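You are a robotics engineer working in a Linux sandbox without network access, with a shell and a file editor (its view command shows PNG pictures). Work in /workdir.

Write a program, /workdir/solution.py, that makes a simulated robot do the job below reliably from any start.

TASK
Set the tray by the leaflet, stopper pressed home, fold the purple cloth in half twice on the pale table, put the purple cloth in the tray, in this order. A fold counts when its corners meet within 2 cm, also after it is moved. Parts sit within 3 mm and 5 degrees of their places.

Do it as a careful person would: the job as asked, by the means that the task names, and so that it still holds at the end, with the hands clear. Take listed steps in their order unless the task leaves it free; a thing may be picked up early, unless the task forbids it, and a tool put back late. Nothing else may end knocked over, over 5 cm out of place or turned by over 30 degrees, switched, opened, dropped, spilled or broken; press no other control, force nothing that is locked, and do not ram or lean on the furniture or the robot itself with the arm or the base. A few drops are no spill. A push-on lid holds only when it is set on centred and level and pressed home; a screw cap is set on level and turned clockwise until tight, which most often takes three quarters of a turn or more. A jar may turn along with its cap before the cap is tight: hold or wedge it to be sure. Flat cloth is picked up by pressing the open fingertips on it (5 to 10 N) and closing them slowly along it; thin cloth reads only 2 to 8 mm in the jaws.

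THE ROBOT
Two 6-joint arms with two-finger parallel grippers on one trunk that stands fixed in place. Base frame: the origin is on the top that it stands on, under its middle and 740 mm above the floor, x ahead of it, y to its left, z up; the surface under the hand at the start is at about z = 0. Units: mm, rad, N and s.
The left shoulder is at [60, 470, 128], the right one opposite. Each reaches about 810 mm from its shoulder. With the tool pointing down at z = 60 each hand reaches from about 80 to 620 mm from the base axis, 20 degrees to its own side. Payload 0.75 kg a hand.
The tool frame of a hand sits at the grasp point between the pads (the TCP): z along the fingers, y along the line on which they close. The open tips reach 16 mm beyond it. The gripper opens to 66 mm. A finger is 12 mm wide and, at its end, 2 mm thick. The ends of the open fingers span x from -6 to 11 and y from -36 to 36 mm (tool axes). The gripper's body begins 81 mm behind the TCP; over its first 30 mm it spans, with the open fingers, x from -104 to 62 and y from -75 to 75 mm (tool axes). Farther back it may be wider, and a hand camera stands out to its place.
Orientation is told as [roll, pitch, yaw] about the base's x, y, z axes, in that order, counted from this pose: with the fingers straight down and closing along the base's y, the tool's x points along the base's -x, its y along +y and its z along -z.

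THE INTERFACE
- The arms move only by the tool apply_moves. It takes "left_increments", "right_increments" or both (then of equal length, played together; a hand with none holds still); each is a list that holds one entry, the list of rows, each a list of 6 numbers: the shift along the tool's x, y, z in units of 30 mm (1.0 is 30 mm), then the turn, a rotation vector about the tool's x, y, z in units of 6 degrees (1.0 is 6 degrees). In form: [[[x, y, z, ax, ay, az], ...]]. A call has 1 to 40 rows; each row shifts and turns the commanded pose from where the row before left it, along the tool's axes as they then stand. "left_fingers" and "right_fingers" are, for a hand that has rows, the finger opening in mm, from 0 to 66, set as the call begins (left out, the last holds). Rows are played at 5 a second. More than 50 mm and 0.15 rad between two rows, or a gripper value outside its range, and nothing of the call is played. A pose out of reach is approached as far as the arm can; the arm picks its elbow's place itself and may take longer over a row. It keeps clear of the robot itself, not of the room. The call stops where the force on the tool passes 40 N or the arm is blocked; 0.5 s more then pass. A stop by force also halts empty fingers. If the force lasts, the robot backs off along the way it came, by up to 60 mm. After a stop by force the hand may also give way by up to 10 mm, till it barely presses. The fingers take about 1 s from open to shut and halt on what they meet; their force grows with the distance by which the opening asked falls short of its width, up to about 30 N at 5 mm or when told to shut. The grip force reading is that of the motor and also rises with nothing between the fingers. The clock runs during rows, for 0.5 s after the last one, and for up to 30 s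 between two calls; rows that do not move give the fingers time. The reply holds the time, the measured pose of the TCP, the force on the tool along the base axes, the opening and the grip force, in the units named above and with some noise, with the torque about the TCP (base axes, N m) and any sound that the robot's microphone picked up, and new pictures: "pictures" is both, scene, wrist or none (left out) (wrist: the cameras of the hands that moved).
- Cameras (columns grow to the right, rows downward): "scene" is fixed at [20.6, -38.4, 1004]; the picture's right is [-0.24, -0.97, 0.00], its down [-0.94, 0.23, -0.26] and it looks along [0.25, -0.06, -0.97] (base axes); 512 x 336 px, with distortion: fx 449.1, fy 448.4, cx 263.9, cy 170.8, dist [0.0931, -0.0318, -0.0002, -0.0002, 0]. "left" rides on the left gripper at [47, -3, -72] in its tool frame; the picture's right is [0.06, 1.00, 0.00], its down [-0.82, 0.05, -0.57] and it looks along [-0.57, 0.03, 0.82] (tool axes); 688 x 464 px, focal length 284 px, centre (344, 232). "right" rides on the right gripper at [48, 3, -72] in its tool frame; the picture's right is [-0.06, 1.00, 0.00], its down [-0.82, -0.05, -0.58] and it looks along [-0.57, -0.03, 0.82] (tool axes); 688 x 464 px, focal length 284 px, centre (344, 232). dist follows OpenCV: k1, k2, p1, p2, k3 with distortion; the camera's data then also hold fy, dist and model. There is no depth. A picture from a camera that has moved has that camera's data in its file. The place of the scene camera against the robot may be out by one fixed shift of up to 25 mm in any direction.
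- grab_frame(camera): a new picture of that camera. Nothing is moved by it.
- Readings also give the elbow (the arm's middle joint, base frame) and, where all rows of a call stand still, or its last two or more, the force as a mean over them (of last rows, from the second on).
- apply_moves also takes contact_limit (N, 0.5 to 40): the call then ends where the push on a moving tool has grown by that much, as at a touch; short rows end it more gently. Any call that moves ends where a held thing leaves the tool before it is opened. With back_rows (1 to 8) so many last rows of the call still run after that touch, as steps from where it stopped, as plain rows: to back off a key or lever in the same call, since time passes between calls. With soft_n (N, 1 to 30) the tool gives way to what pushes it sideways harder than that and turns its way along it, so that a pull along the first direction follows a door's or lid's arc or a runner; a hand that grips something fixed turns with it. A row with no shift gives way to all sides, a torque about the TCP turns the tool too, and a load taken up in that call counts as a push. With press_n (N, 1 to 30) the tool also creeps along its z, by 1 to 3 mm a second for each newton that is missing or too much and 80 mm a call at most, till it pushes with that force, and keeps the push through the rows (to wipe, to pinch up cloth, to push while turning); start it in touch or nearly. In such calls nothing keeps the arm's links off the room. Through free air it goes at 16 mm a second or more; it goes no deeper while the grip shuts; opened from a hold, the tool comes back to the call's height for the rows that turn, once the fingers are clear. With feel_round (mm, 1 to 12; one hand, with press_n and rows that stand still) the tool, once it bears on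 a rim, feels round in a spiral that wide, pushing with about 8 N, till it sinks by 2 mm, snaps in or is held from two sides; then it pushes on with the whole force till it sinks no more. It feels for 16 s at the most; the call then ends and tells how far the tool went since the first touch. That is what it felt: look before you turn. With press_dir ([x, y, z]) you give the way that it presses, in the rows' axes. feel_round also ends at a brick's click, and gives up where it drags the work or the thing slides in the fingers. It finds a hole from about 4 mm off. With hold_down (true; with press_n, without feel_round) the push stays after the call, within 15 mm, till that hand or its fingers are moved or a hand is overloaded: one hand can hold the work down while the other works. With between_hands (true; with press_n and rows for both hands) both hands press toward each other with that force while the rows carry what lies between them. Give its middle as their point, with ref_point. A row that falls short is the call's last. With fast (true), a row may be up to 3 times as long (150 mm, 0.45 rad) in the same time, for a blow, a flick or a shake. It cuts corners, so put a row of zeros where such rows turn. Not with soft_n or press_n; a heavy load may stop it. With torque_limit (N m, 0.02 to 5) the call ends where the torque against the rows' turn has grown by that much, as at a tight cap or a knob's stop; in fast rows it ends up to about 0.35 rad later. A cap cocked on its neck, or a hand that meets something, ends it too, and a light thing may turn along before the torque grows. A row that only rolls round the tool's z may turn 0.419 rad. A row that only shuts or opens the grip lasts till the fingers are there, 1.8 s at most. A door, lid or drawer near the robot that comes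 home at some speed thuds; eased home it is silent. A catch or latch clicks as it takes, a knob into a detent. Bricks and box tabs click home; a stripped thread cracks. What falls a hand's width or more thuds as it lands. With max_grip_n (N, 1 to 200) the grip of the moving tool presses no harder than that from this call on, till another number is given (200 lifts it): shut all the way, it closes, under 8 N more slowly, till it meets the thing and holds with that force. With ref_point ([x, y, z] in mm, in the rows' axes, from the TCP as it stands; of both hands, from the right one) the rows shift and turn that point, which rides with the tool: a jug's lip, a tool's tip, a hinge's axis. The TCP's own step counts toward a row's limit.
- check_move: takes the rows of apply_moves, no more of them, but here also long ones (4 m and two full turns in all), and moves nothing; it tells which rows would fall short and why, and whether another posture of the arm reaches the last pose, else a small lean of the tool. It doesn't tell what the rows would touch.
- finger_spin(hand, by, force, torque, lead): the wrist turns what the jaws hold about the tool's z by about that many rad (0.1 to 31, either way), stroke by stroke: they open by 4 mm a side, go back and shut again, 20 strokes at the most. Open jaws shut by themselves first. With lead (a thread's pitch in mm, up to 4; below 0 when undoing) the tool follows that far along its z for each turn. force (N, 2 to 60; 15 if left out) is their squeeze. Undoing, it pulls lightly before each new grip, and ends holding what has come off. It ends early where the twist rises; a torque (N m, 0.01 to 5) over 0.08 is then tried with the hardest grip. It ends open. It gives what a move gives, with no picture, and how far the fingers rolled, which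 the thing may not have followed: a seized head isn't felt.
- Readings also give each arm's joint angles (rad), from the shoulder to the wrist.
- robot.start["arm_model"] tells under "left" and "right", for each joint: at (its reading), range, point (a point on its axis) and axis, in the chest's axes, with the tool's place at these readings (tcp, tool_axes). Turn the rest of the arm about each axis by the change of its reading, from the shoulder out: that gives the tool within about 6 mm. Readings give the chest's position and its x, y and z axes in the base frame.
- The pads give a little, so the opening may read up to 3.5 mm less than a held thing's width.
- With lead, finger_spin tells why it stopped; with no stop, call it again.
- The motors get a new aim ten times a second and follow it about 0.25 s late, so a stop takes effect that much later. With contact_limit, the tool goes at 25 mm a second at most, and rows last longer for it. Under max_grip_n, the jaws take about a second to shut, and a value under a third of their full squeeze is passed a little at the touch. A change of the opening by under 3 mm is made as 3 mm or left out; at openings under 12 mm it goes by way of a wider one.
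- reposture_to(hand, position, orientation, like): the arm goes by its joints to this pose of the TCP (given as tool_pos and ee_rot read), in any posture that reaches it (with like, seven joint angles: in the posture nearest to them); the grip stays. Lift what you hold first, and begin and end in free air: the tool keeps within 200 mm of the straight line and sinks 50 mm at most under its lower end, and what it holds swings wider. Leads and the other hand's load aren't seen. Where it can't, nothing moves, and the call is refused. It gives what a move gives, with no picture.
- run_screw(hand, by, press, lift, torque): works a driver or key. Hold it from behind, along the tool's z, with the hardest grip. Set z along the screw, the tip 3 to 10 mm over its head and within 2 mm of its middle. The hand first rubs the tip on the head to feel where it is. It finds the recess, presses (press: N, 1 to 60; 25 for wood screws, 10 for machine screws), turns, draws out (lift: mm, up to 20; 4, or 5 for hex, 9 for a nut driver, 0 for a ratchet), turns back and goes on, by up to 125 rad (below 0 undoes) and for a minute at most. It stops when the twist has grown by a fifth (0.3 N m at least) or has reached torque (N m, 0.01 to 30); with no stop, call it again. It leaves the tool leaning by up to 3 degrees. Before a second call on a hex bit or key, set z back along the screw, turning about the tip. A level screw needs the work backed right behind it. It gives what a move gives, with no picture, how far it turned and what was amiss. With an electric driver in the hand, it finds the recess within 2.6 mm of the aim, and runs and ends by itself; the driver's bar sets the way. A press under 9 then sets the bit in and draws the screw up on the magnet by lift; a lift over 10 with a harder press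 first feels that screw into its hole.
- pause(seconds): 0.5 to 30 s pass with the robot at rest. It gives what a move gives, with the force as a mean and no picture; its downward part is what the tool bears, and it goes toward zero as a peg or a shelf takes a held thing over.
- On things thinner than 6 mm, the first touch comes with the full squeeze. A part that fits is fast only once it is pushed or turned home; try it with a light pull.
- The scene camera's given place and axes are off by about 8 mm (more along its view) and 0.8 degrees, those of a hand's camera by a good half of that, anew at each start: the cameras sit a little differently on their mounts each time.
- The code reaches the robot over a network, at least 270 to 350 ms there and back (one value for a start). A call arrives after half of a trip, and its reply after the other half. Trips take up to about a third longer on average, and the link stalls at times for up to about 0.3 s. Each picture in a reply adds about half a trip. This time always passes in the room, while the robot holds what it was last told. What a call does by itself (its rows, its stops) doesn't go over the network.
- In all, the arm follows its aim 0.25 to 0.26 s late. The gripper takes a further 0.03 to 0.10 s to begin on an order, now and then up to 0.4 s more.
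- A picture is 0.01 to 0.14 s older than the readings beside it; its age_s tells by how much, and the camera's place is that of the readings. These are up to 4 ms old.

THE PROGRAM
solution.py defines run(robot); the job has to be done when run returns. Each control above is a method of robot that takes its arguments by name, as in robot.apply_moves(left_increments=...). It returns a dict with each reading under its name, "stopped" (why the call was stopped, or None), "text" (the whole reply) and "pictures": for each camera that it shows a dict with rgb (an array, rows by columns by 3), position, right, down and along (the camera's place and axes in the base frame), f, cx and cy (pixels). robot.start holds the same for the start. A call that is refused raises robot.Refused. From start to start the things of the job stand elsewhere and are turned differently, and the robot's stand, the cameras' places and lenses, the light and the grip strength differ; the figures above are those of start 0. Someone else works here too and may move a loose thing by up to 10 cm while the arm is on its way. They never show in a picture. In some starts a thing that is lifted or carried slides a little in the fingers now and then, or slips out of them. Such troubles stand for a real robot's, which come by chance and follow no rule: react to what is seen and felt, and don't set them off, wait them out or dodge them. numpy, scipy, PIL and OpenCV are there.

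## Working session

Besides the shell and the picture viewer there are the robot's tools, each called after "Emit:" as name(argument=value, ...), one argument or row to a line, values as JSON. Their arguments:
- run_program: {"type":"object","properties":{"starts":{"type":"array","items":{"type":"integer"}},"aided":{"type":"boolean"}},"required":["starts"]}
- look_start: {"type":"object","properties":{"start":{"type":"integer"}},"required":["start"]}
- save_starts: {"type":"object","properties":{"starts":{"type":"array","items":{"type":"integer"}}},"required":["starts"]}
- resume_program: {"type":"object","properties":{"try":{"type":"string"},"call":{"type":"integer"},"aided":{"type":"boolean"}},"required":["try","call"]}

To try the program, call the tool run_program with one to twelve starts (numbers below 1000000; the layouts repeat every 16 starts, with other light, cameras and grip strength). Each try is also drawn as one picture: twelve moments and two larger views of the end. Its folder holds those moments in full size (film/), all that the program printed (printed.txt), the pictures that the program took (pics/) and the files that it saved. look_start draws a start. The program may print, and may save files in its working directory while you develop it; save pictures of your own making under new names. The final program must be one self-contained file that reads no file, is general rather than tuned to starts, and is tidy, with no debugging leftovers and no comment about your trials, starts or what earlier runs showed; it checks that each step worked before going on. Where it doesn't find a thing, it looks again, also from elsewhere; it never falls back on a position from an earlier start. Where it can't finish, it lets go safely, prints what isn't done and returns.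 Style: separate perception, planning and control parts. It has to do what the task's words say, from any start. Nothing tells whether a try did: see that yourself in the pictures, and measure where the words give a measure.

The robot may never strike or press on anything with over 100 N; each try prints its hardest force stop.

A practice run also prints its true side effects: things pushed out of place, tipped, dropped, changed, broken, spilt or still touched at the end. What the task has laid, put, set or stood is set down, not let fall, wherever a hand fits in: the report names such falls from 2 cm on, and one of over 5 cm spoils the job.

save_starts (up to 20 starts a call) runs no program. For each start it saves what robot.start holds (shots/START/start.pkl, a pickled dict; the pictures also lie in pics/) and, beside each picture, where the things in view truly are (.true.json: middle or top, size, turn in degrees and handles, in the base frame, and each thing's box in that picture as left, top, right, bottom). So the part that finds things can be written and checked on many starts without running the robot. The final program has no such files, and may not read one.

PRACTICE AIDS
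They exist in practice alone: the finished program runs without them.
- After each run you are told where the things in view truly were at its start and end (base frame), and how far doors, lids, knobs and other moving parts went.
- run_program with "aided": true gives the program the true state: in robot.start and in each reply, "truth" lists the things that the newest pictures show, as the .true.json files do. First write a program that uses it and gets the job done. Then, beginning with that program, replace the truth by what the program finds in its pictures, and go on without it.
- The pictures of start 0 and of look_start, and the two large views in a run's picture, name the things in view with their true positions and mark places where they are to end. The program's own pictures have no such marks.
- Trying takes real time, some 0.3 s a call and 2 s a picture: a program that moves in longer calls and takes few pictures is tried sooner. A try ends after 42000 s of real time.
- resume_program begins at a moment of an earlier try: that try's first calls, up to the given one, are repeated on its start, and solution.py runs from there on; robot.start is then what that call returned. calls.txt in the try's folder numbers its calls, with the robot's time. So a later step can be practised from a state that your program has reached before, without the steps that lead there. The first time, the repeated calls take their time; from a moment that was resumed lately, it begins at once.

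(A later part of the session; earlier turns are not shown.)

```bash
cd /workdir && cat src/30_cloth_seeing.py src/45_cloth_planning.py
```

```text
# =============================================================================
# Perception: the cloth
# =============================================================================

CLOTH = 290.0       # the cloth's side
FLAP = 48.0         # the strip that is doubled over while the cloth hangs open between the hands
QUADRANTS = np.array([(1, 1), (-1, 1), (-1, -1), (1, -1)])


def grown(mask, radius):
    return ndimage.distance_transform_edt(~mask) <= radius if mask.any() else mask


def largest_patch(mask):
    labels, count = ndimage.label(mask)
    if not count:
        return mask
    return ndimage.binary_fill_holes(labels == np.argmax(np.bincount(labels.ravel())[1:]) + 1)


def cloth_pixels(view, dark_ground=False):
    """Masks of the purple cloth with its white stripes, and of bare wood."""
    red, blue, light = view.tints
    clear = view.clear
    purple = ndimage.binary_opening((blue > 0.24) & (red > -0.12) & (light > 45) & clear,
                                    iterations=2)
    cloth = grown(purple, 12) & (blue > 0.0) & (red > -0.15) & clear
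    if dark_ground and purple.any():
        cloth &= light > np.where(purple, 0.4, 0.6) * np.median(light[purple])
    cloth = ndimage.binary_propagation(purple & cloth, mask=ndimage.binary_opening(cloth))
    return cloth, clear & ~cloth & (dark_ground | (blue < -0.04) & (red > 0.04) & (light > 50))


def shirt_pixels(view):
    red, blue, light = view.tints
    yellow = ndimage.binary_opening((blue < -0.45) & (red < -0.55 * blue) & (light > 30), iterations=3)
    return grown(yellow, 8)


class Heap:
    """The space that a heap of cloth may take up: a mound over the footprint that the views show."""

    STEP = 8.0

    def __init__(self, views, masks, area, height, smoothing):
        xs, ys = np.arange(*area[:2], self.STEP), np.arange(*area[2:], self.STEP)
        spots = lattice(xs, ys)
        base = (vote(views, masks, at_level(spots, 3.0)) > 0.65).reshape(len(xs), len(ys))
        base = largest_patch(~grown(~grown(largest_patch(base), smoothing), smoothing))
        tops = np.minimum(10 + 1.3 * self.STEP * ndimage.distance_transform_edt(base), height) * base
        self.base = spots[base.ravel()]
        self.tree = cKDTree(np.concatenate([at_level(spots[tops.ravel() > z], z)
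                                            for z in np.arange(3.0, height, self.STEP)]))

    def distance(self, points):
        return np.minimum(self.tree.query(points, distance_upper_bound=150)[0], 150) - self.STEP / 2


@dataclass
class Corner:
    """The place where two hems meet at a right angle, or would if the tip were not curled."""
    point: np.ndarray
    bisector: float

    def hem(self, toward):
        """The headings along the hem that runs more toward a direction, and from it into the cloth."""
        side = np.sign(wrap(toward - self.bisector))
        return self.bisector + side * np.pi / 4, self.bisector - side * np.pi / 4


class TopView:
    """The cloth's outline on the table at one pixel per mm, carved from several views."""

    CORNER, SIZE = np.array([0.0, -520.0]), (600, 940)

    def __init__(self, views, level=1.5, dark_ground=False):
        grid = np.stack([*np.meshgrid(*map(np.arange, self.SIZE), indexing="ij")], -1) + self.CORNER
        grid = np.concatenate([grid, np.full(self.SIZE + (1,), level)], -1)
        cloth, bare = np.zeros(self.SIZE, np.float32), np.zeros(self.SIZE, np.float32)
        self.rgb, sharpest = np.zeros(self.SIZE + (3,), np.uint8), np.zeros(self.SIZE)
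        for view in views:
            pixels = view.project(grid).astype(np.float32)
            masks = np.dstack([*cloth_pixels(view, dark_ground), view.clear]).astype(np.float32)
            masks = cv2.remap(masks, pixels, None, cv2.INTER_LINEAR)
            weight = (view.camera.p[2] / np.sum((grid - view.camera.p) ** 2, -1) * 300) ** 2
            cloth += weight * masks[..., 0]
            bare += weight * masks[..., 1]
            better = weight * (masks[..., 2] > 0.99) > sharpest
            self.rgb[better] = cv2.remap(view.rgb, pixels, None, cv2.INTER_LINEAR)[better]
            sharpest[better] = weight[better]
        self.bare = bare > 0.6 * cloth + 1e-3
        self.cloth = largest_patch(ndimage.binary_opening((cloth > 0.01) & ~self.bare))
        self.depth = (ndimage.distance_transform_edt(self.cloth)
                      - ndimage.distance_transform_edt(~self.cloth))
        contours = cv2.findContours(self.cloth.astype(np.uint8), cv2.RETR_EXTERNAL,
                                    cv2.CHAIN_APPROX_NONE)[0]
        if not contours:
            raise Setback("the cloth cannot be seen")
        self.outline = max(contours, key=len)[:, 0, ::-1] + self.CORNER

    def sample(self, image, points):
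        return ndimage.map_coordinates(image, (np.asarray(points, float) - self.CORNER).T, order=1)

    def gap(self, point):
        """How far a point lies outside the cloth."""
        return -self.sample(self.depth, [point])[0]

    @cached_property
    def spots(self):
        return np.argwhere(self.cloth) + self.CORNER

    def agrees_with(self, earlier):
        """Whether the cloth still lies where an earlier view has shown it."""
        changed = self.bare & (earlier.depth > 7) | self.cloth & (earlier.depth < -9)
        say("changed", changed.sum())  #D
        return changed.sum() < 500

    def tip(self, direction, near=None, radius=45):
        """The outline's farthest point in a direction, if need be of those near a place."""
        points = self.outline
        if near is not None:
            points = points[np.linalg.norm(points - near, axis=1) < radius]
        if not len(points):
            raise Setback("the cloth is not where it should be")
        reach = points @ unit(direction)
        return points[reach > reach.max() - 1.0].mean(0)

    def far_tip(self, origin, toward):
        """The tip that lies farthest from a place toward a heading; a clean corner is preferred."""
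        tips = [self.tip(along(toward + swerve)) for swerve in (0.0, -0.5, 0.5)]
        return max(tips, key=lambda tip: dist(tip, origin) + 25 * self.is_corner(tip))

    def inward(self, point, radius=40):
        """The heading from a point of the outline into the cloth."""
        spots = self.spots - point
        return heading(spots[np.linalg.norm(spots, axis=1) < radius].mean(0))

    def is_corner(self, tip):
        """Whether the cloth fills a right angle at a tip, as a corner that is not curled does."""
        radii = np.linalg.norm(self.spots - tip, axis=1)
        angles = [np.sum((a <= radii) & (radii < b)) * 2 / (b * b - a * a) for a, b in ((12, 25), (25, 45))]
        say("angles", np.degrees(angles))  #D
        return all(80 < angle < 112 for angle in np.degrees(angles))

    def weave(self, point, radius):
        """The heading of the stripes round a point, to which all hems run parallel or square."""
        pale = ndimage.gaussian_filter(self.rgb[..., 1] / (self.rgb[..., 2] + 1.0), 1.5)
        spots = self.spots[np.linalg.norm(self.spots - point, axis=1) < radius]
        spots = spots[self.sample(self.depth, spots) > 7]
        dx, dy = (self.sample(slope, spots) for slope in np.gradient(pale))
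        return np.angle(-np.sum((dx + 1j * dy) ** 2)) / 2

    def corner(self, tip):
        """The corner at a tip of the outline."""
        inward = self.inward(tip, 60)
        bisector = inward + wrap(self.weave(tip, 80) + np.pi / 4 - inward, np.pi / 2)
        axes = along(bisector + np.array([np.pi / 4, -np.pi / 4]))
        points = self.outline[np.linalg.norm(self.outline - tip, axis=1) < 60]
        return Corner(np.percentile(points @ axes.T, 10, axis=0) @ axes, bisector)

    def edge(self, start, direction):
        """The last point of the cloth on a line from `start`."""
        line = start + np.arange(0, 260, 0.5)[:, None] * unit(direction)
        inside = np.flatnonzero(self.sample(self.depth, line) > 0.5)
        if not len(inside):
            raise Setback("the cloth is not where it should be")
        return line[inside[-1]]

    def pinch_spot(self, target, yaw, span, margin=5.0):
        """The place nearest to `target` where both open finger tips bear on cloth."""
        offsets = lattice(np.arange(-70, 71), np.arange(-70, 71))
        spots = target + offsets[np.argsort(np.linalg.norm(offsets, axis=1))]
        for aside in (-1, 0, 1):
            foot = aside * (span / 2 + 1) * along(yaw + np.pi / 2)
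            spots = spots[self.sample(self.depth, spots + foot) >= margin]
        if not len(spots):
            raise Setback("there is no place to pinch the cloth")
        return spots[0]

    def rectangle(self, size):
        """The rectangle of about a given size that runs along the most of the outline."""
        points = self.outline[::3]

        def score(rows, width):
            local = np.einsum("nmi,nji->nmj", points - rows[:, None, :2],
                              along(rows[:, 2:3] + np.array([0, np.pi / 2])))
            beyond = (np.abs(local) - rows[:, None, 3:] / 2).max(-1)
            return (np.exp(-(beyond / width) ** 2) - ramp(beyond, width, 4 * width)).mean(1)

        shifts = np.arange(-30, 31, 10)
        rows = lattice(*(c + shifts for c in self.spots.mean(0)), np.radians(np.arange(-45, 45, 5)), size[:1], size[1:])
        best = rows[np.argmax(score(rows, 10))]
        for width in (8, 4):
            best, support = climb(lambda rows: score(rows, width), best, [3, 3, 0.02, 4, 4], 4)
        return Slab((*best[3:], 0), best[:2], best[2], support)

    def flaws(self, sheet):
        """How far the cloth falls short of a rectangle's corners, and misses points along its sides."""
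        corners = np.array([sheet.point(*(sign * sheet.size[:2] / 2)) for sign in QUADRANTS])
        sides = np.linspace(corners, np.roll(corners, -1, 0), 21)[3:-3]
        return -self.sample(self.depth, corners), np.abs(self.sample(self.depth, sides.reshape(-1, 2))).reshape(-1, 4).T

    @cached_property
    def opened(self):
        """The cloth as a rectangle if it lies more or less open, with a flap at its far side; else None."""
        sheet = self.rectangle(np.array([len(self.spots) / CLOTH, CLOTH]))
        c, (l, n, r, _) = self.flaws(sheet); say("opened", sheet.centre, np.array(sheet.size[:2]), np.degrees(sheet.yaw), sheet.support, c, l[3:].max(), n.max(), r[:-3].max())  #D
        return sheet if sheet.size[0] > 195 and abs(sheet.size[1] - CLOTH) < 18 and sheet.support > 0.4 else None

    def ears(self):
        """The near corners of the open cloth that are turned in, by their side."""
        sheet = self.opened
        corners = {hand: Corner(sheet.point(-sheet.size[0] / 2, side * sheet.size[1] / 2),
                                sheet.yaw - side * np.pi / 4) for hand, side in SIDE.items() if sheet}
        return {hand: corner for hand, corner in corners.items() if 9.5 < self.gap(corner.point) < 30}

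    def hem_is_clean(self):
        """Whether the open cloth has a clean outline everywhere but at its flap."""
        corners, (left, near, right, _) = self.flaws(self.opened)
        return (corners[1:3].max() < 9.5 and max(*left[3:], *near, *right[:-3]) < 7.5
                and -9 < self.opened.size[1] - CLOTH < 12)

    def folded(self, folds):
        """The cloth as a rectangle, if it has the clean outline that so many folds give; else None.

        Layers that miss each other make a folded side too long, by half of what they miss.
        """
        halved = np.array([folds > 1, True])
        size = CLOTH / (1 + halved)
        sheet = self.rectangle(size)
        (corners, sides), excess = self.flaws(sheet), sheet.size[:2] - size
        say("sheet", folds, sheet.centre, excess, np.degrees(sheet.yaw), sheet.support, corners, sides.max(1), spread())  #D
        clean = corners.max() < 9.5 and sides.max() < 7.5
        return sheet if clean and np.all((-9 < excess) & (excess < np.where(halved, 9, 12))) else None


# =============================================================================
# Planning: the cloth
# =============================================================================

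TILT = 0.7          # how far the hands lean when they lay four layers, which a sharp bend would shift
TIP_INSET = 34.0    # of a pinch from the tip that it is to lift
SLOPE = 0.35        # of the ridge that rises behind a lifted pinch


def work_centre(room):
    """The middle of the free stretch of table on which the cloth is spread."""
    centres = lattice([min(275.0, room.leaflet.foot - 195)], np.arange(-140.0, 80.0, 5.0))
    points = at_level(centres[:, None] + lattice(*[np.linspace(-0.5, 0.5, 7) * CLOTH] * 2), 5)
    gaps = np.minimum(room.tray.distance(points), room.board.distance(points) + 10).min(1)
    return centres[np.argmax(np.minimum(gaps, 45) - 0.1 * np.abs(centres[:, 1]))]


def leaning(room, arm, point, axes):
    """The tool pose with the tips at a point, swung from `axes` no more than reach and room ask."""
    best, best_gap, bearing = None, -np.inf, arm.bearing(point)
    for lean in np.arange(0.0, 1.5, 0.05):
        for toward in (bearing, bearing + np.pi, heading(-point), 0.0)[:4 if 0 < lean < 0.7 else 1]:
            pose = tips_at(point, turn(lean * at(along(toward - np.pi / 2), 0)) @ axes)
            if arm.margin(pose) > 0.11:
                gap = room.clearance(pose.apply(HAND_BODY)).min()
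                if gap > 20:
                    return pose
                if gap > best_gap + 2:
                    best, best_gap = pose, gap
    if best_gap < 3:
        raise Setback(f"the {arm.name} hand cannot reach {np.round(point)}")
    return best


def pinch_pose(room, arm, xy, line, prefer=None):
    """The pose for a pinch at xy with the tool's x along a line, of the two ways round the better.

    Returns it with its yaw.
    """
    prefer = arm.bearing(xy) if prefer is None else prefer
    nearest = prefer + wrap(line - prefer, np.pi)
    level = max(room.level(xy + aside * along(line + np.pi / 2)) for aside in (-22, 0, 22))
    for yaw in (nearest, nearest - np.pi * np.sign(nearest - arm.bearing(xy))):
        for lean in np.arange(0.0, 0.9, 0.05):
            toward = yaw + np.pi * (np.cos(yaw - arm.bearing(xy)) < 0)
            pose = tips_at(at(xy, level), hand_axes(yaw, lean, toward))
            if (min(arm.margin(pose), arm.margin(pose.shifted(70 * UP))) > 0.1
                    and room.clearance(pose.apply(HAND_BODY)).min() > 10):
                return pose, yaw
    raise Setback(f"the {arm.name} hand cannot pinch at {np.round(xy)}")


def elbow_room(room, spots):
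    """The room for a pinch at spots: on the table, on the board or in the tray's compartment."""
    return np.maximum(room.clearance(at_level(spots, 18), board=False), -room.compartment.aside(spots))


@dataclass
class FirstGrip:
    hand: str
    xy: np.ndarray
    body: float
    at_tip: bool


def first_grips(room, arms, top):
    """Places at which cloth in any state can be lifted: clean corners first, then tips, then any.

    A corner that is tucked under comes before all: spread from there, it ends up turned upward.
    """
    for hand, ear in top.ears().items():
        return [FirstGrip(hand, ear.point, ear.bisector, True)]
    middle, choices = work_centre(room), []
    tips = [top.tip(along(angle)) for angle in np.radians(np.arange(0, 360, 15))]
    tips = [tip for k, tip in enumerate(tips) if k == 0 or dist(tip, tips[k - 1]) > 12]
    inner = top.spots[::97][top.sample(top.depth, top.spots[::97]) > min(24, 0.8 * top.depth.max())]
    inner = inner[np.argsort(-elbow_room(room, inner))][:40:8]
    for at_tip, xy in [(True, tip) for tip in tips] + [(False, spot) for spot in inner]:
        hand = "left" if xy[1] > middle[1] else "right"
        body = top.inward(xy, 60) if at_tip else arms[hand].bearing(xy)
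        spot = xy + TIP_INSET * at_tip * along(body)
        try:
            pose = pinch_pose(room, arms[hand], spot, body)[0]
        except Setback:
            continue
        if elbow_room(room, spot) > 42:
            merit = (at_tip + 2 * (at_tip and top.is_corner(xy)) - angle_between(pose.R[:, 2], -UP)
                     - dist(spot, middle + (0, 80 * SIDE[hand])) / 300)
            choices.append((merit, FirstGrip(hand, xy, body, at_tip)))
    return [grip for _, grip in sorted(choices, key=lambda choice: -choice[0])]


def hem_grip(top, corner, toward):
    """The place for a flap's crease on one hem of a corner, and the heading from it into the cloth.

    None if that hem does not lie straight.
    """
    way, inward = corner.hem(toward)
    line = corner.point + (FLAP + np.arange(-20, 21, 4))[:, None] * along(way)
    say("hem", top.sample(top.depth, line), top.sample(top.depth, [corner.point]))  #D
    if np.abs(top.sample(top.depth, line)).max() > 8:
        return None
    return corner.point + FLAP * along(way), inward


def laying_path(start, end, length, height, brush=45):
    """Points for laying down what hangs `length` below the tips, from `start` to `end`.

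    The hem is brushed along the table first, so that it trails and does not curl under.
    """
    way = end - start
    first = min(1 - (length - brush - height + 12) / np.linalg.norm(way), 0.5)
    shares = [0, *np.linspace(first, 1, 6)]
    heights = [length + 8, *np.linspace(length - brush, height, 6)]
    return [at(start, length + 30)] + [at(start + share * way, z) for share, z in zip(shares, heights)]


def tilting(way, angle):
    """The turn that leans a hand toward the way in which it lays, so that its fingers trail."""
    return turn(angle * at(along(way + np.pi / 2), 0))


@dataclass
class Station:
    """A place on the way of a crease that both hands hold."""
    middle: np.ndarray
    across: float       # heading from the right hand to the left
    tilt: np.ndarray

    def tips(self, side, width):
        return self.middle + at(side * width / 2 * along(self.across), 0)


@dataclass
class Drape:
    """Both hands lift a crease by its ends, and lay what hangs from it down from `start` to `end`."""
    start: np.ndarray
    end: np.ndarray
    length: float       # of what hangs below the finger tips
    across: float
    height: float = 6.0
    tilt: float = 0.0
    brush: float = 45.0

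    @property
    def way(self):
        return heading(self.end - self.start)

    def stations(self, middle, across):
        """The stations on the way up from where the crease lies, and those on the way down."""
        lays = laying_path(self.start, self.end, self.length, self.height + 2, self.brush)
        lays.append(at(self.end + 18 * along(self.way), self.height))
        lifts = [at(middle, 70), *np.linspace(at(middle, self.length + 45), lays[0], 7)]
        headings = across + np.linspace(-1 / 6, 1, 8).clip(0) * wrap(self.across - across)
        return ([Station(point, turned, np.eye(3)) for point, turned in zip(lifts, headings)],
                [Station(point, self.across, tilting(self.way, self.tilt * (k > 0)))
                 for k, point in enumerate(lays[1:])])


def closed_side(room):
    """The side toward which the first fold is laid."""
    return "left" if work_centre(room)[1] > -25 else "right"


def plan_drape(room, folds):
    """How the cloth is laid that is to have so many folds.

    Open, it is laid ahead; then to one side; then ahead again.
    """
    centre, side = work_centre(room), SIDE[closed_side(room)]
    if folds == 0:
        return Drape(np.array([85, centre[1]]), centre + (100, 0), CLOTH - 40, np.pi / 2)
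    if folds == 1:
        return Drape(centre - (0, 100 * side), centre + (0, 65 * side), CLOTH / 2 - 15, np.pi * (side < 0))
    return Drape(centre - (150, 0), centre + (20, 0), CLOTH / 2 - 17, np.pi / 2, 10, TILT, 28)


def crease_ends(room, top, sheet, folds):
    """Where the hands pinch the crease that gives so many folds; for none, that of a flap."""
    ahead = (FLAP, CLOTH / 2, sheet.size[0] / 2)[folds] - sheet.size[0] / 2
    ends = {}
    for hand, side in SIDE.items():
        outward = along(sheet.yaw + side * np.pi / 2)
        inset = 10 if folds < 2 else 8 if hand == closed_side(room) else 23
        ends[hand] = top.edge(sheet.point(ahead, 0), outward) - inset * outward
    show_top(top, "Tends", list(ends.values()))  #D
    return ends


def crease_poses(room, arms, ends):
    """Poses for pinching both ends of a crease. Hands that are close together lean apart."""
    poses = {}
    for hand, xy in ends.items():
        inward = heading(ends[OTHER[hand]] - xy)
        if dist(*ends.values()) > 235:
            poses[hand] = pinch_pose(room, arms[hand], xy, inward, inward)[0]
        else:
            twist = wrap(inward + np.pi - arms[hand].bearing(xy - (45, 0)))
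            yaw = inward + np.pi - twist + np.clip(twist, -2.85, 2.85)
            poses[hand] = tips_at(at(xy, 0), hand_axes(yaw, 0.35, yaw + np.pi))
    return poses


def sloping(poses, high):
    """The poses at the ends of a crease when one end has been lifted, as though all were one piece."""
    top, foot = (poses[hand].apply(TIPS) for hand in (high, OTHER[high]))
    slope, lifted = tilting(heading(foot - top), SLOPE), top + dist(top, foot) * np.sin(SLOPE) * UP
    return {hand: Pose(lifted + slope @ (pose.p - top), slope @ pose.R) for hand, pose in poses.items()}


def scoop_pose(room, arm, edge, outward, depth, span):
    """The pose that has one finger tip `depth` within an edge and the other, a little lower, outside.

    Returns it with its yaw.
    """
    xy = edge + (span / 2 - depth) * along(outward)
    pose, yaw = pinch_pose(room, arm, xy, outward + np.pi / 2)
    return tips_at(at(xy, 1.5), turn(4 / span * at(along(outward + np.pi / 2), 0)) @ pose.R), yaw


def stowing_path(room, start, way):
    """Points for drawing the packet by its last fold over the rim, and the headings that it takes on."""
    box = room.compartment
    ends = [start, start + 70 * along(way), box.point(-220, 0), box.point(-24, 0)]
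    shares = np.linspace(0, 1, 14)[1:, None]
    curve = sum(weight * shares ** k * (1 - shares) ** (3 - k) * end
                for k, (weight, end) in enumerate(zip((1, 3, 3, 1), ends)))
    path = [at(xy, min(25 + 15 * k, 65)) for k, xy in enumerate(curve)]
    path += [at(box.point(26, 0), 30), at(box.point(52, 0), TRAY_FLOOR + 7)]
    tail, ways = start - 75 * along(way), []
    for point in path:
        ways.append(heading(point[:2] - tail))
        tail = point[:2] - 75 * along(ways[-1])
    return path, np.array(ways)
```

```bash
cd /workdir && cat src/60_control.py src/65_crew.py; cat dev/ed.py dev/l.sh dev/x1.py dev/x6.py dev/wrap.py
```

```text
# =============================================================================
# Control: the two arms
# =============================================================================

class Arm:
    """One arm: its calibration, its latest readings and the pose it is commanded to."""

    def __init__(self, name, start):
        self.name = name
        self.chain = Chain(start["arm_model"][name], np.array(start["chest position"]))
        self.offsets = np.zeros(6)
        self.cast = (0.0, 0.0)
        self.read(start)
        picture = start["pictures"][name]
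        axes = Rotation.from_matrix(np.c_[picture["right"], picture["down"], picture["along"]])
        self.nominal_mount = self.pose.inverse() @ Pose(np.array(picture["position"], float),
                                                        axes.as_matrix())
        self.mount = self.nominal_mount
        self.drag = np.zeros(6)
        self.command = self.command_for(self.q, self.drag)
        self.goal = self.pose
        self.shut = False

    def read(self, reply):
        axes = Rotation.from_euler("xyz", reply[self.name + "_ee_rot"]).as_matrix() @ TOOL_DOWN
        q = self.chain.inverse(Pose(np.array(reply[self.name + "_tool_pos"], float), axes))
        told = np.array(reply[self.name + "_joint angles"])[Chain.JOINTS]
        self.q = q if q is not None and np.abs(q - told).max() < 0.02 else told
        self.opening = reply[self.name + "_opening"]
        self.grip = reply[self.name + "_finger_force"]
        self.force = np.array(reply.get(self.name + "_mean force",
                                        reply[self.name + "_wrist_force"]))

    @property
    def pose(self):
        return self.chain.forward(self.q + self.offsets)

    @property
    def tips(self):
        return self.pose.apply(TIPS)

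    def joints_for(self, pose):
        q = self.chain.inverse(pose)
        return None if q is None else q - self.offsets

    def margin(self, pose):
        """How far a pose is from the arm's limits and from swinging the elbow back, in rad."""
        q = self.joints_for(pose)
        if q is None:
            return -1.0
        elbow = self.chain.links(q)[2][2] - self.chain.shoulder
        outside = elbow[1] * np.sign(self.chain.shoulder[1])
        return min(self.chain.margin(q), (70 - outside) / 300, (elbow[0] + 170) / 300)

    def bearing(self, point):
        """The heading from the shoulder to a point."""
        return heading(np.asarray(point)[:2] - self.chain.shoulder[:2])

    def lag(self, q):
        """How far the joints trail their command: by the arm's weight, and by friction."""
        _, axes, points = self.chain.links(q)
        outward = np.cross(axes[1], UP)
        upper, fore = (points[2] - points[1]) @ outward, (points[4] - points[2]) @ outward
        load = (2.2 * upper + 1.3 * fore) / 1000
        return (np.array([0, -22 * load, -0.02 * fore, 0, 0, 0]) / 1000,
                np.array([2.3, 8.7 + 11 * abs(load), 7.5, 2.5, 3.3, 3.5]) / 1000)

    def command_for(self, q, drag):
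        sag, friction = self.lag(q)
        return q + sag + drag * friction

    def commands_for(self, poses):
        """Joint commands along a path, each leading by the friction that it has to overcome."""
        commands, drag, last = [], self.drag.copy(), self.q.copy()
        for pose in poses:
            q = self.joints_for(pose)
            if q is None or self.chain.margin(q) < 0.0 or self.margin(pose) < -0.05:
                raise Setback(f"the {self.name} hand cannot reach {np.round(pose.p)}")
            moves = np.abs(q - last) > 0.0007
            drag[moves], last[moves] = np.sign(q - last)[moves], q[moves]
            commands.append(self.command_for(q, drag))
        return commands

    def rows_for(self, commands):
        rows, last = [], self.chain.forward(self.command)
        for command in commands:
            pose = self.chain.forward(command)
            step = last.inverse() @ pose
            rows.append([*map(float, step.p / 30), *map(float, turn_vector(step.R) / np.radians(6))])
            last = pose
        return rows

    def rebase(self, before, played):
        """After a free move, works out from the readings where in its dead band each joint is."""
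        if played:
            change = played[-1] - played[max(len(played) - 3, 0)] if len(played) > 2 else 0 * before
            moved = self.q - before
            sliding = (np.abs(moved) > 0.0015) & (change * moved >= 0)
            sag, friction = self.lag(self.q)
            lag = (played[-1] - self.q - sag) / friction
            self.drag = np.where(sliding, np.sign(moved), np.clip(lag, -1, 1))
        else:
            self.drag = np.zeros(6)
        self.command = self.command_for(self.q, self.drag)

    def view(self, picture):
        centre = np.array([picture["cx"], picture["cy"]]) - 0.5
        return View(self.name, picture["rgb"], picture["f"], centre, self.pose @ self.mount,
                    self.pose, self.q, self.opening, self.cast)

    def corrected(self, view):
        """An earlier view with its poses and colours by the present calibration."""
        tool = self.chain.forward(view.q + self.offsets)
        return replace(view, tool=tool, camera=tool @ self.mount, cast=self.cast)


class Rig:
    """Moves the arms along paths of true tool poses and takes their pictures."""

    MAX_ROWS = 40

    def __init__(self, robot):
        self.robot = robot
        self.arms = {hand: Arm(hand, robot.start) for hand in HANDS}
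        self.reply = robot.start
        self.sounds = []

    def _sample(self, paths, step):
        """Cuts the hands' paths into rows that are played together."""
        poses = {hand: [] for hand in paths}
        last = {hand: self.arms[hand].pose for hand in paths}
        for k in range(max(map(len, paths.values()))):
            goals = {hand: path[min(k, len(path) - 1)] for hand, path in paths.items()}
            count = int(np.ceil(max(
                max(dist(last[hand].p, goal.p) / step,
                    between(self.arms[hand], last[hand], goal, 1)[1] / 0.125, 0.1)
                for hand, goal in goals.items())))
            for hand, goal in goals.items():
                poses[hand] += [between(self.arms[hand], last[hand], goal, (i + 1) / count)[0]
                                for i in range(count)]
            last = goals
        return poses

    def _keep_apart(self, poses):
        """Refuses rows that would bring the hands together."""
        count = len(next(iter(poses.values())))
        tracks = [[arm.pose] + poses.get(hand, [arm.pose] * count) for hand, arm in self.arms.items()]
        gaps = [cdist(left.apply(HAND_BODY), right.apply(HAND_BODY)).min() for left, right in zip(*tracks)]
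        if min(gaps) < min(12, gaps[0] - 4):
            raise Setback("the hands would meet")

    def _within_row_limits(self, commands):
        """Splits the rows that the allowance for friction has made too long."""
        result = {hand: [self.arms[hand].command] for hand in commands}
        for row in zip(*commands.values()):
            parts = 1
            for hand, command in zip(commands, row):
                chain = self.arms[hand].chain
                step = chain.forward(result[hand][-1]).inverse() @ chain.forward(command)
                size = max(np.linalg.norm(step.p) / 48, np.linalg.norm(turn_vector(step.R)) / 0.145)
                parts = max(parts, int(np.ceil(size)))
            for hand, command in zip(commands, row):
                result[hand] += list(np.linspace(result[hand][-1], command, parts + 1)[1:])
        return {hand: list_[1:] for hand, list_ in result.items()}

    def _send(self, rows, fingers=None, **options):
        for hand in rows:
            options[hand + "_increments"] = [rows[hand]]
            if fingers and hand in fingers:
                options[hand + "_fingers"] = float(fingers[hand])
                self.arms[hand].shut = fingers[hand] == 0
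        self.reply = self.robot.apply_moves(**options)
        for arm in self.arms.values():
            arm.read(self.reply)
        self.sounds += [line for line in self.reply["text"].splitlines() if "heard" in line]
        return self.reply["stopped"] or ("out of reach" if "out of reach" in self.reply["text"]
                                         else None)

    def move(self, paths, step=35.0, rest=1, touching=False, fingers=None, **options):
        """Plays a path (a pose or a list of poses) per hand.

        A move that is meant to touch returns why it stopped, if it did; any other must not stop.
        """
        paths = {hand: path if isinstance(path, list) else [path] for hand, path in paths.items()}
        poses = self._sample(paths, step)
        self._keep_apart(poses)
        commands = {hand: self.arms[hand].commands_for(poses[hand]) for hand in poses}
        commands = {hand: list_ + list_[-1:] * rest
                    for hand, list_ in self._within_row_limits(commands).items()}
        for first in range(0, len(next(iter(commands.values()))), self.MAX_ROWS):
            part = {hand: list_[first:first + self.MAX_ROWS] for hand, list_ in commands.items()}
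            before = {hand: self.arms[hand].q for hand in part}
            stop = self._send({hand: self.arms[hand].rows_for(part[hand]) for hand in part},
                              fingers, **options)
            for hand in part:
                arm = self.arms[hand]
                arm.goal, arm.command = paths[hand][-1], part[hand][-1]
                if stop or not touching:
                    arm.rebase(before[hand], None if stop else part[hand][:len(part[hand]) - rest])
            if stop and not touching:
                raise Setback(f"a move was cut short: {stop}")
            if stop:
                return stop
        return None

    def settle(self, goals, tolerance=0.8, tries=4):
        """Nudges the hands until they are where they should be."""
        for _ in range(tries):
            off = {hand: goal for hand, goal in goals.items()
                   if dist(self.arms[hand].pose.p, goal.p) > tolerance}
            if not off:
                return
            self.move(off)

    def fingers(self, openings, rows=3, **options):
        return self._send({hand: [[0.0] * 6] * rows for hand in openings}, openings, **options)

    def press(self, hand, force, rows=15):
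        """Pushes along the fingers with a force, for a few seconds."""
        self._send({hand: [[0.0] * 6] * rows}, press_n=force)
        self.arms[hand].rebase(None, None)

    def picture(self, hand):
        """The view that came with the last reply."""
        return self.arms[hand].view(self.reply["pictures"][hand])

    def look(self, hand):
        return self.arms[hand].view(self.robot.grab_frame(camera=hand)["pictures"][hand])


# =============================================================================
# Control: looking round and travelling
# =============================================================================

# Survey poses of the left hand: x, y, z, yaw, lean and its heading. The right hand mirrors them.
SURVEY = [(340, 170, 190, -0.3, 0.45, -0.4), (240, 150, 250, -0.7, 0.25, -0.7),
          (170, 190, 240, 0.1, 0.0, 0.0), (300, 265, 240, -0.3, 0.3, -0.2),
          (290, 350, 230, -1.5, 0.0, 0.0), (400, 330, 190, -1.0, 0.3, -1.4),
          (340, 290, 240, 0.5, 0.15, -2.2), (330, 370, 220, 1.4, 0.0, 0.0),
          (320, 170, 160, 0.4, 0.45, -0.1)]
SECOND_SURVEY = [(330, 160, 175, -0.9, 0.4, -0.2), (280, 180, 200, 0.5, 0.35, -0.2),
                 (210, 150, 220, -1.3, 0.15, -1.0), (290, 230, 220, -0.9, 0.3, -0.6),
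                 (380, 340, 200, -0.2, 0.1, -0.8), (360, 240, 180, -0.6, 0.4, -0.5)]


class Crew:
    """Both arms together with what they know of the room."""

    def __init__(self, robot):
        self.rig = Rig(robot)
        self.arms = self.rig.arms
        self.room = None

    def look_round(self, poses):
        views = []
        for x, y, z, yaw, lean, toward in poses:
            self.rig.move({hand: Pose(np.array([x, side * y - 30.0, z]),
                                      hand_axes(side * yaw, lean, side * toward))
                           for hand, side in SIDE.items()},
                          fingers=dict.fromkeys(HANDS, FULL_OPEN), pictures="wrist")
            views += [self.rig.picture(hand) for hand in HANDS]
            [keep(v, "survey") for v in views[-2:]]  #D
        return views

    def calibrate(self):
        """Finds the true poses of hands and cameras, and the leaflet. Returns the views taken."""
        views = []
        for poses in (SURVEY, SECOND_SURVEY):
            views += self.look_round(poses)
            fit = Calibration(views, {hand: arm.chain for hand, arm in self.arms.items()},
                              {hand: arm.nominal_mount for hand, arm in self.arms.items()})
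            good = fit.solve()
            leaflet = None if fit.points is None else Leaflet.through(fit.points)
            say("cal", good, leaflet, len(fit.points), fit.doubt[:, 3:5].max(0) * 1000)  #D
            if good and leaflet:
                break
        if not leaflet:
            raise Unfinished("the leaflet cannot be seen")
        for hand, arm in self.arms.items():
            arm.offsets, arm.mount = fit.result(hand)
            arm.cast = colour_cast([view for view in views if view.hand == hand])
        save_cal(self.rig, "cal.pkl")  #D
        self.room = Room(leaflet)
        return [self.arms[view.hand].corrected(view) for view in views]

    def map_room(self, views):
        """Notes the tray, the board and the two heaps of cloth."""
        room = self.room
        room.tray, rings = find_tray(views)
        room.parts.update(rings)
        room.board = find_board(views)
        room.shirt = Heap(views, [shirt_pixels(view) for view in views], (40, 640, 180, 760), 125, 9)
        self.map_cloth(views)

    def map_cloth(self, views):
        self.room.cloth = Heap(views, [cloth_pixels(view)[0] for view in views], TABLE_AREA, 80, 2)

    def survey(self, thorough=False):
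        """Looks at the whole table again."""
        self.park(*HANDS)
        views = self.look_round(SURVEY + SECOND_SURVEY * thorough)
        self.map_room(views)
        return views

    def travel(self, hand, goal, held=None, opening=None, but=(), **options):
        """Takes a hand to a pose by a clear route."""
        arm = self.arms[hand]
        points = hand_points(max(arm.opening, opening or 0))
        if held:
            points, but = np.concatenate([points, held.surface()]), [held.shape, *but]
        self.rig.move({hand: route(self.room, arm, goal, points, but)}, step=35 if held else 45,
                      fingers=None if opening is None else {hand: opening}, **options)

    def park(self, *hands):
        """Takes hands out of the way, each to its own side."""
        for hand in hands:
            goal = Pose(np.array([310.0, SIDE[hand] * 430, 215]), hand_axes(-0.3 * SIDE[hand]))
            if dist(self.arms[hand].pose.p, goal.p) > 20:
                self.travel(hand, goal)

    def look(self, hand, pose, **options):
        self.travel(hand, pose, pictures="wrist", rest=2, **options)
        keep(self.rig.picture(hand), "look")  #D
        return self.rig.picture(hand)

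    def inspect(self, hand, pose, **options):
        """Pictures of the spot at a pose's finger tips: from both sides, then from behind it."""
        arm, points = self.arms[hand], hand_points(FULL_OPEN)
        stands = [Pose(pose.apply((-20, aside, -75)), pose.R) for aside in (45, -45)]
        stands = [stand for stand in stands if arm.margin(stand) > 0.05
                  and self.room.clearance(stand.apply(points)).min() > 8]
        return [self.look(hand, stand, **options) for stand in stands + [backed_off(pose, 60)]]

    def press_down(self, hand, pose, lag, deepest=9.0):
        """Lowers a hand to a pose and on until it trails by `lag`. Returns its height over the pose."""
        arm, depth = self.arms[hand], lag + 0.5
        while True:
            stop = self.rig.move({hand: pose.shifted(-depth * UP)}, step=4, touching=True)
            height = arm.pose.p[2] - pose.p[2]
            if stop or height + depth > lag or depth >= deepest:
                return height
            depth = min(lag + 1.5 - height, deepest)

    def put_everything_down(self):
        """Lowers whatever the hands hold until it bears, lets go and draws back."""
        holding = [hand for hand, arm in self.arms.items() if arm.shut and arm.opening > 0.6]
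        for hand in holding:
            arm = self.arms[hand]
            while arm.tips[2] > 6:
                goal = raised(arm, arm.pose.shifted(-min(arm.tips[2] - 3, 12) * UP), 0)
                if arm.margin(goal) < 0.02 or self.rig.move({hand: goal}, step=6, touching=True):
                    break
                if arm.pose.p[2] - goal.p[2] > 4:
                    break
            self.rig.fingers({hand: min(arm.opening + 25, FULL_OPEN)})
        for hand, arm in self.arms.items():
            if arm.tips[2] < 100:
                self.rig.move({hand: raised(arm, backed_off(arm.pose, 25), 110)}, step=15)


def sub(path, a, b):
    s=open(path).read(); assert s.count(a)==1,(path,a,s.count(a)); open(path,'w').write(s.replace(a,b))
def cut(path, a, b, new):
    s=open(path).read(); i=s.index(a); j=s.index(b,i); open(path,'w').write(s[:i]+new+s[j:])
SEE,PLAN,WORK,CTRL,CREW,TRAY=['/workdir/src/'+f+'.py' for f in '30_cloth_seeing 45_cloth_planning 75_cloth_work 60_control 65_crew 70_tray_work'.split()]
#!/bin/sh
grep -hE "${2:-VARIANT|tent|two|regrip|holding|hung|sheet 2|scooped|over T|laid T|SETB|stop}" /workdir/runs/$1*/log.txt | sed 's/ open [0-9.]*//; s/^[0-9]* //' | cut -c1-${3:-135}
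def state(robot, runs):
    c = robot.start["clock"]; key = min(runs, key=lambda k: abs(k - c)); run, job = runs[key]
    robot = Spy(robot); crew = resumed_crew(robot, run); job(crew, ClothWork(crew))
def nextvar(V):
    f = "/workdir/dev/counter"; k = int(open(f).read()); open(f, "w").write(str(k + 1)); say("VARIANT", k, V[k % len(V)]); return V[k % len(V)]
def trial(crew, cw):
    top = cw.overview(); sheet = top.folded(1) or top.rectangle(np.array([290, 145.]))
    cw.fold(top, sheet, 2)
    top = cw.overview(); sheet = top.folded(2) or top.rectangle(np.array([145, 145.]))
    cw.stow(top, sheet, 26) and cw.is_stowed()

def run(robot): state(robot, {570: ("042_start35", trial), 616: ("042_start37", trial), 607: ("042_start40", trial), 579: ("048_start48", trial), 678: ("048_start53", trial)})
_run = run
def run(robot):
    import traceback
    try: _run(robot)
    except Exception as e:
        open("trace.txt", "w").write(traceback.format_exc()); print("EXC", repr(e), [f.name + ":" + str(f.lineno) for f in traceback.extract_tb(e.__traceback__)][2:])
```

```bash
cd /workdir; nproc; free -g
```

```text
2
               total        used        free      shared  buff/cache   available
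Mem:               3           0           3           0           0           3
Swap:              0           0           0
```

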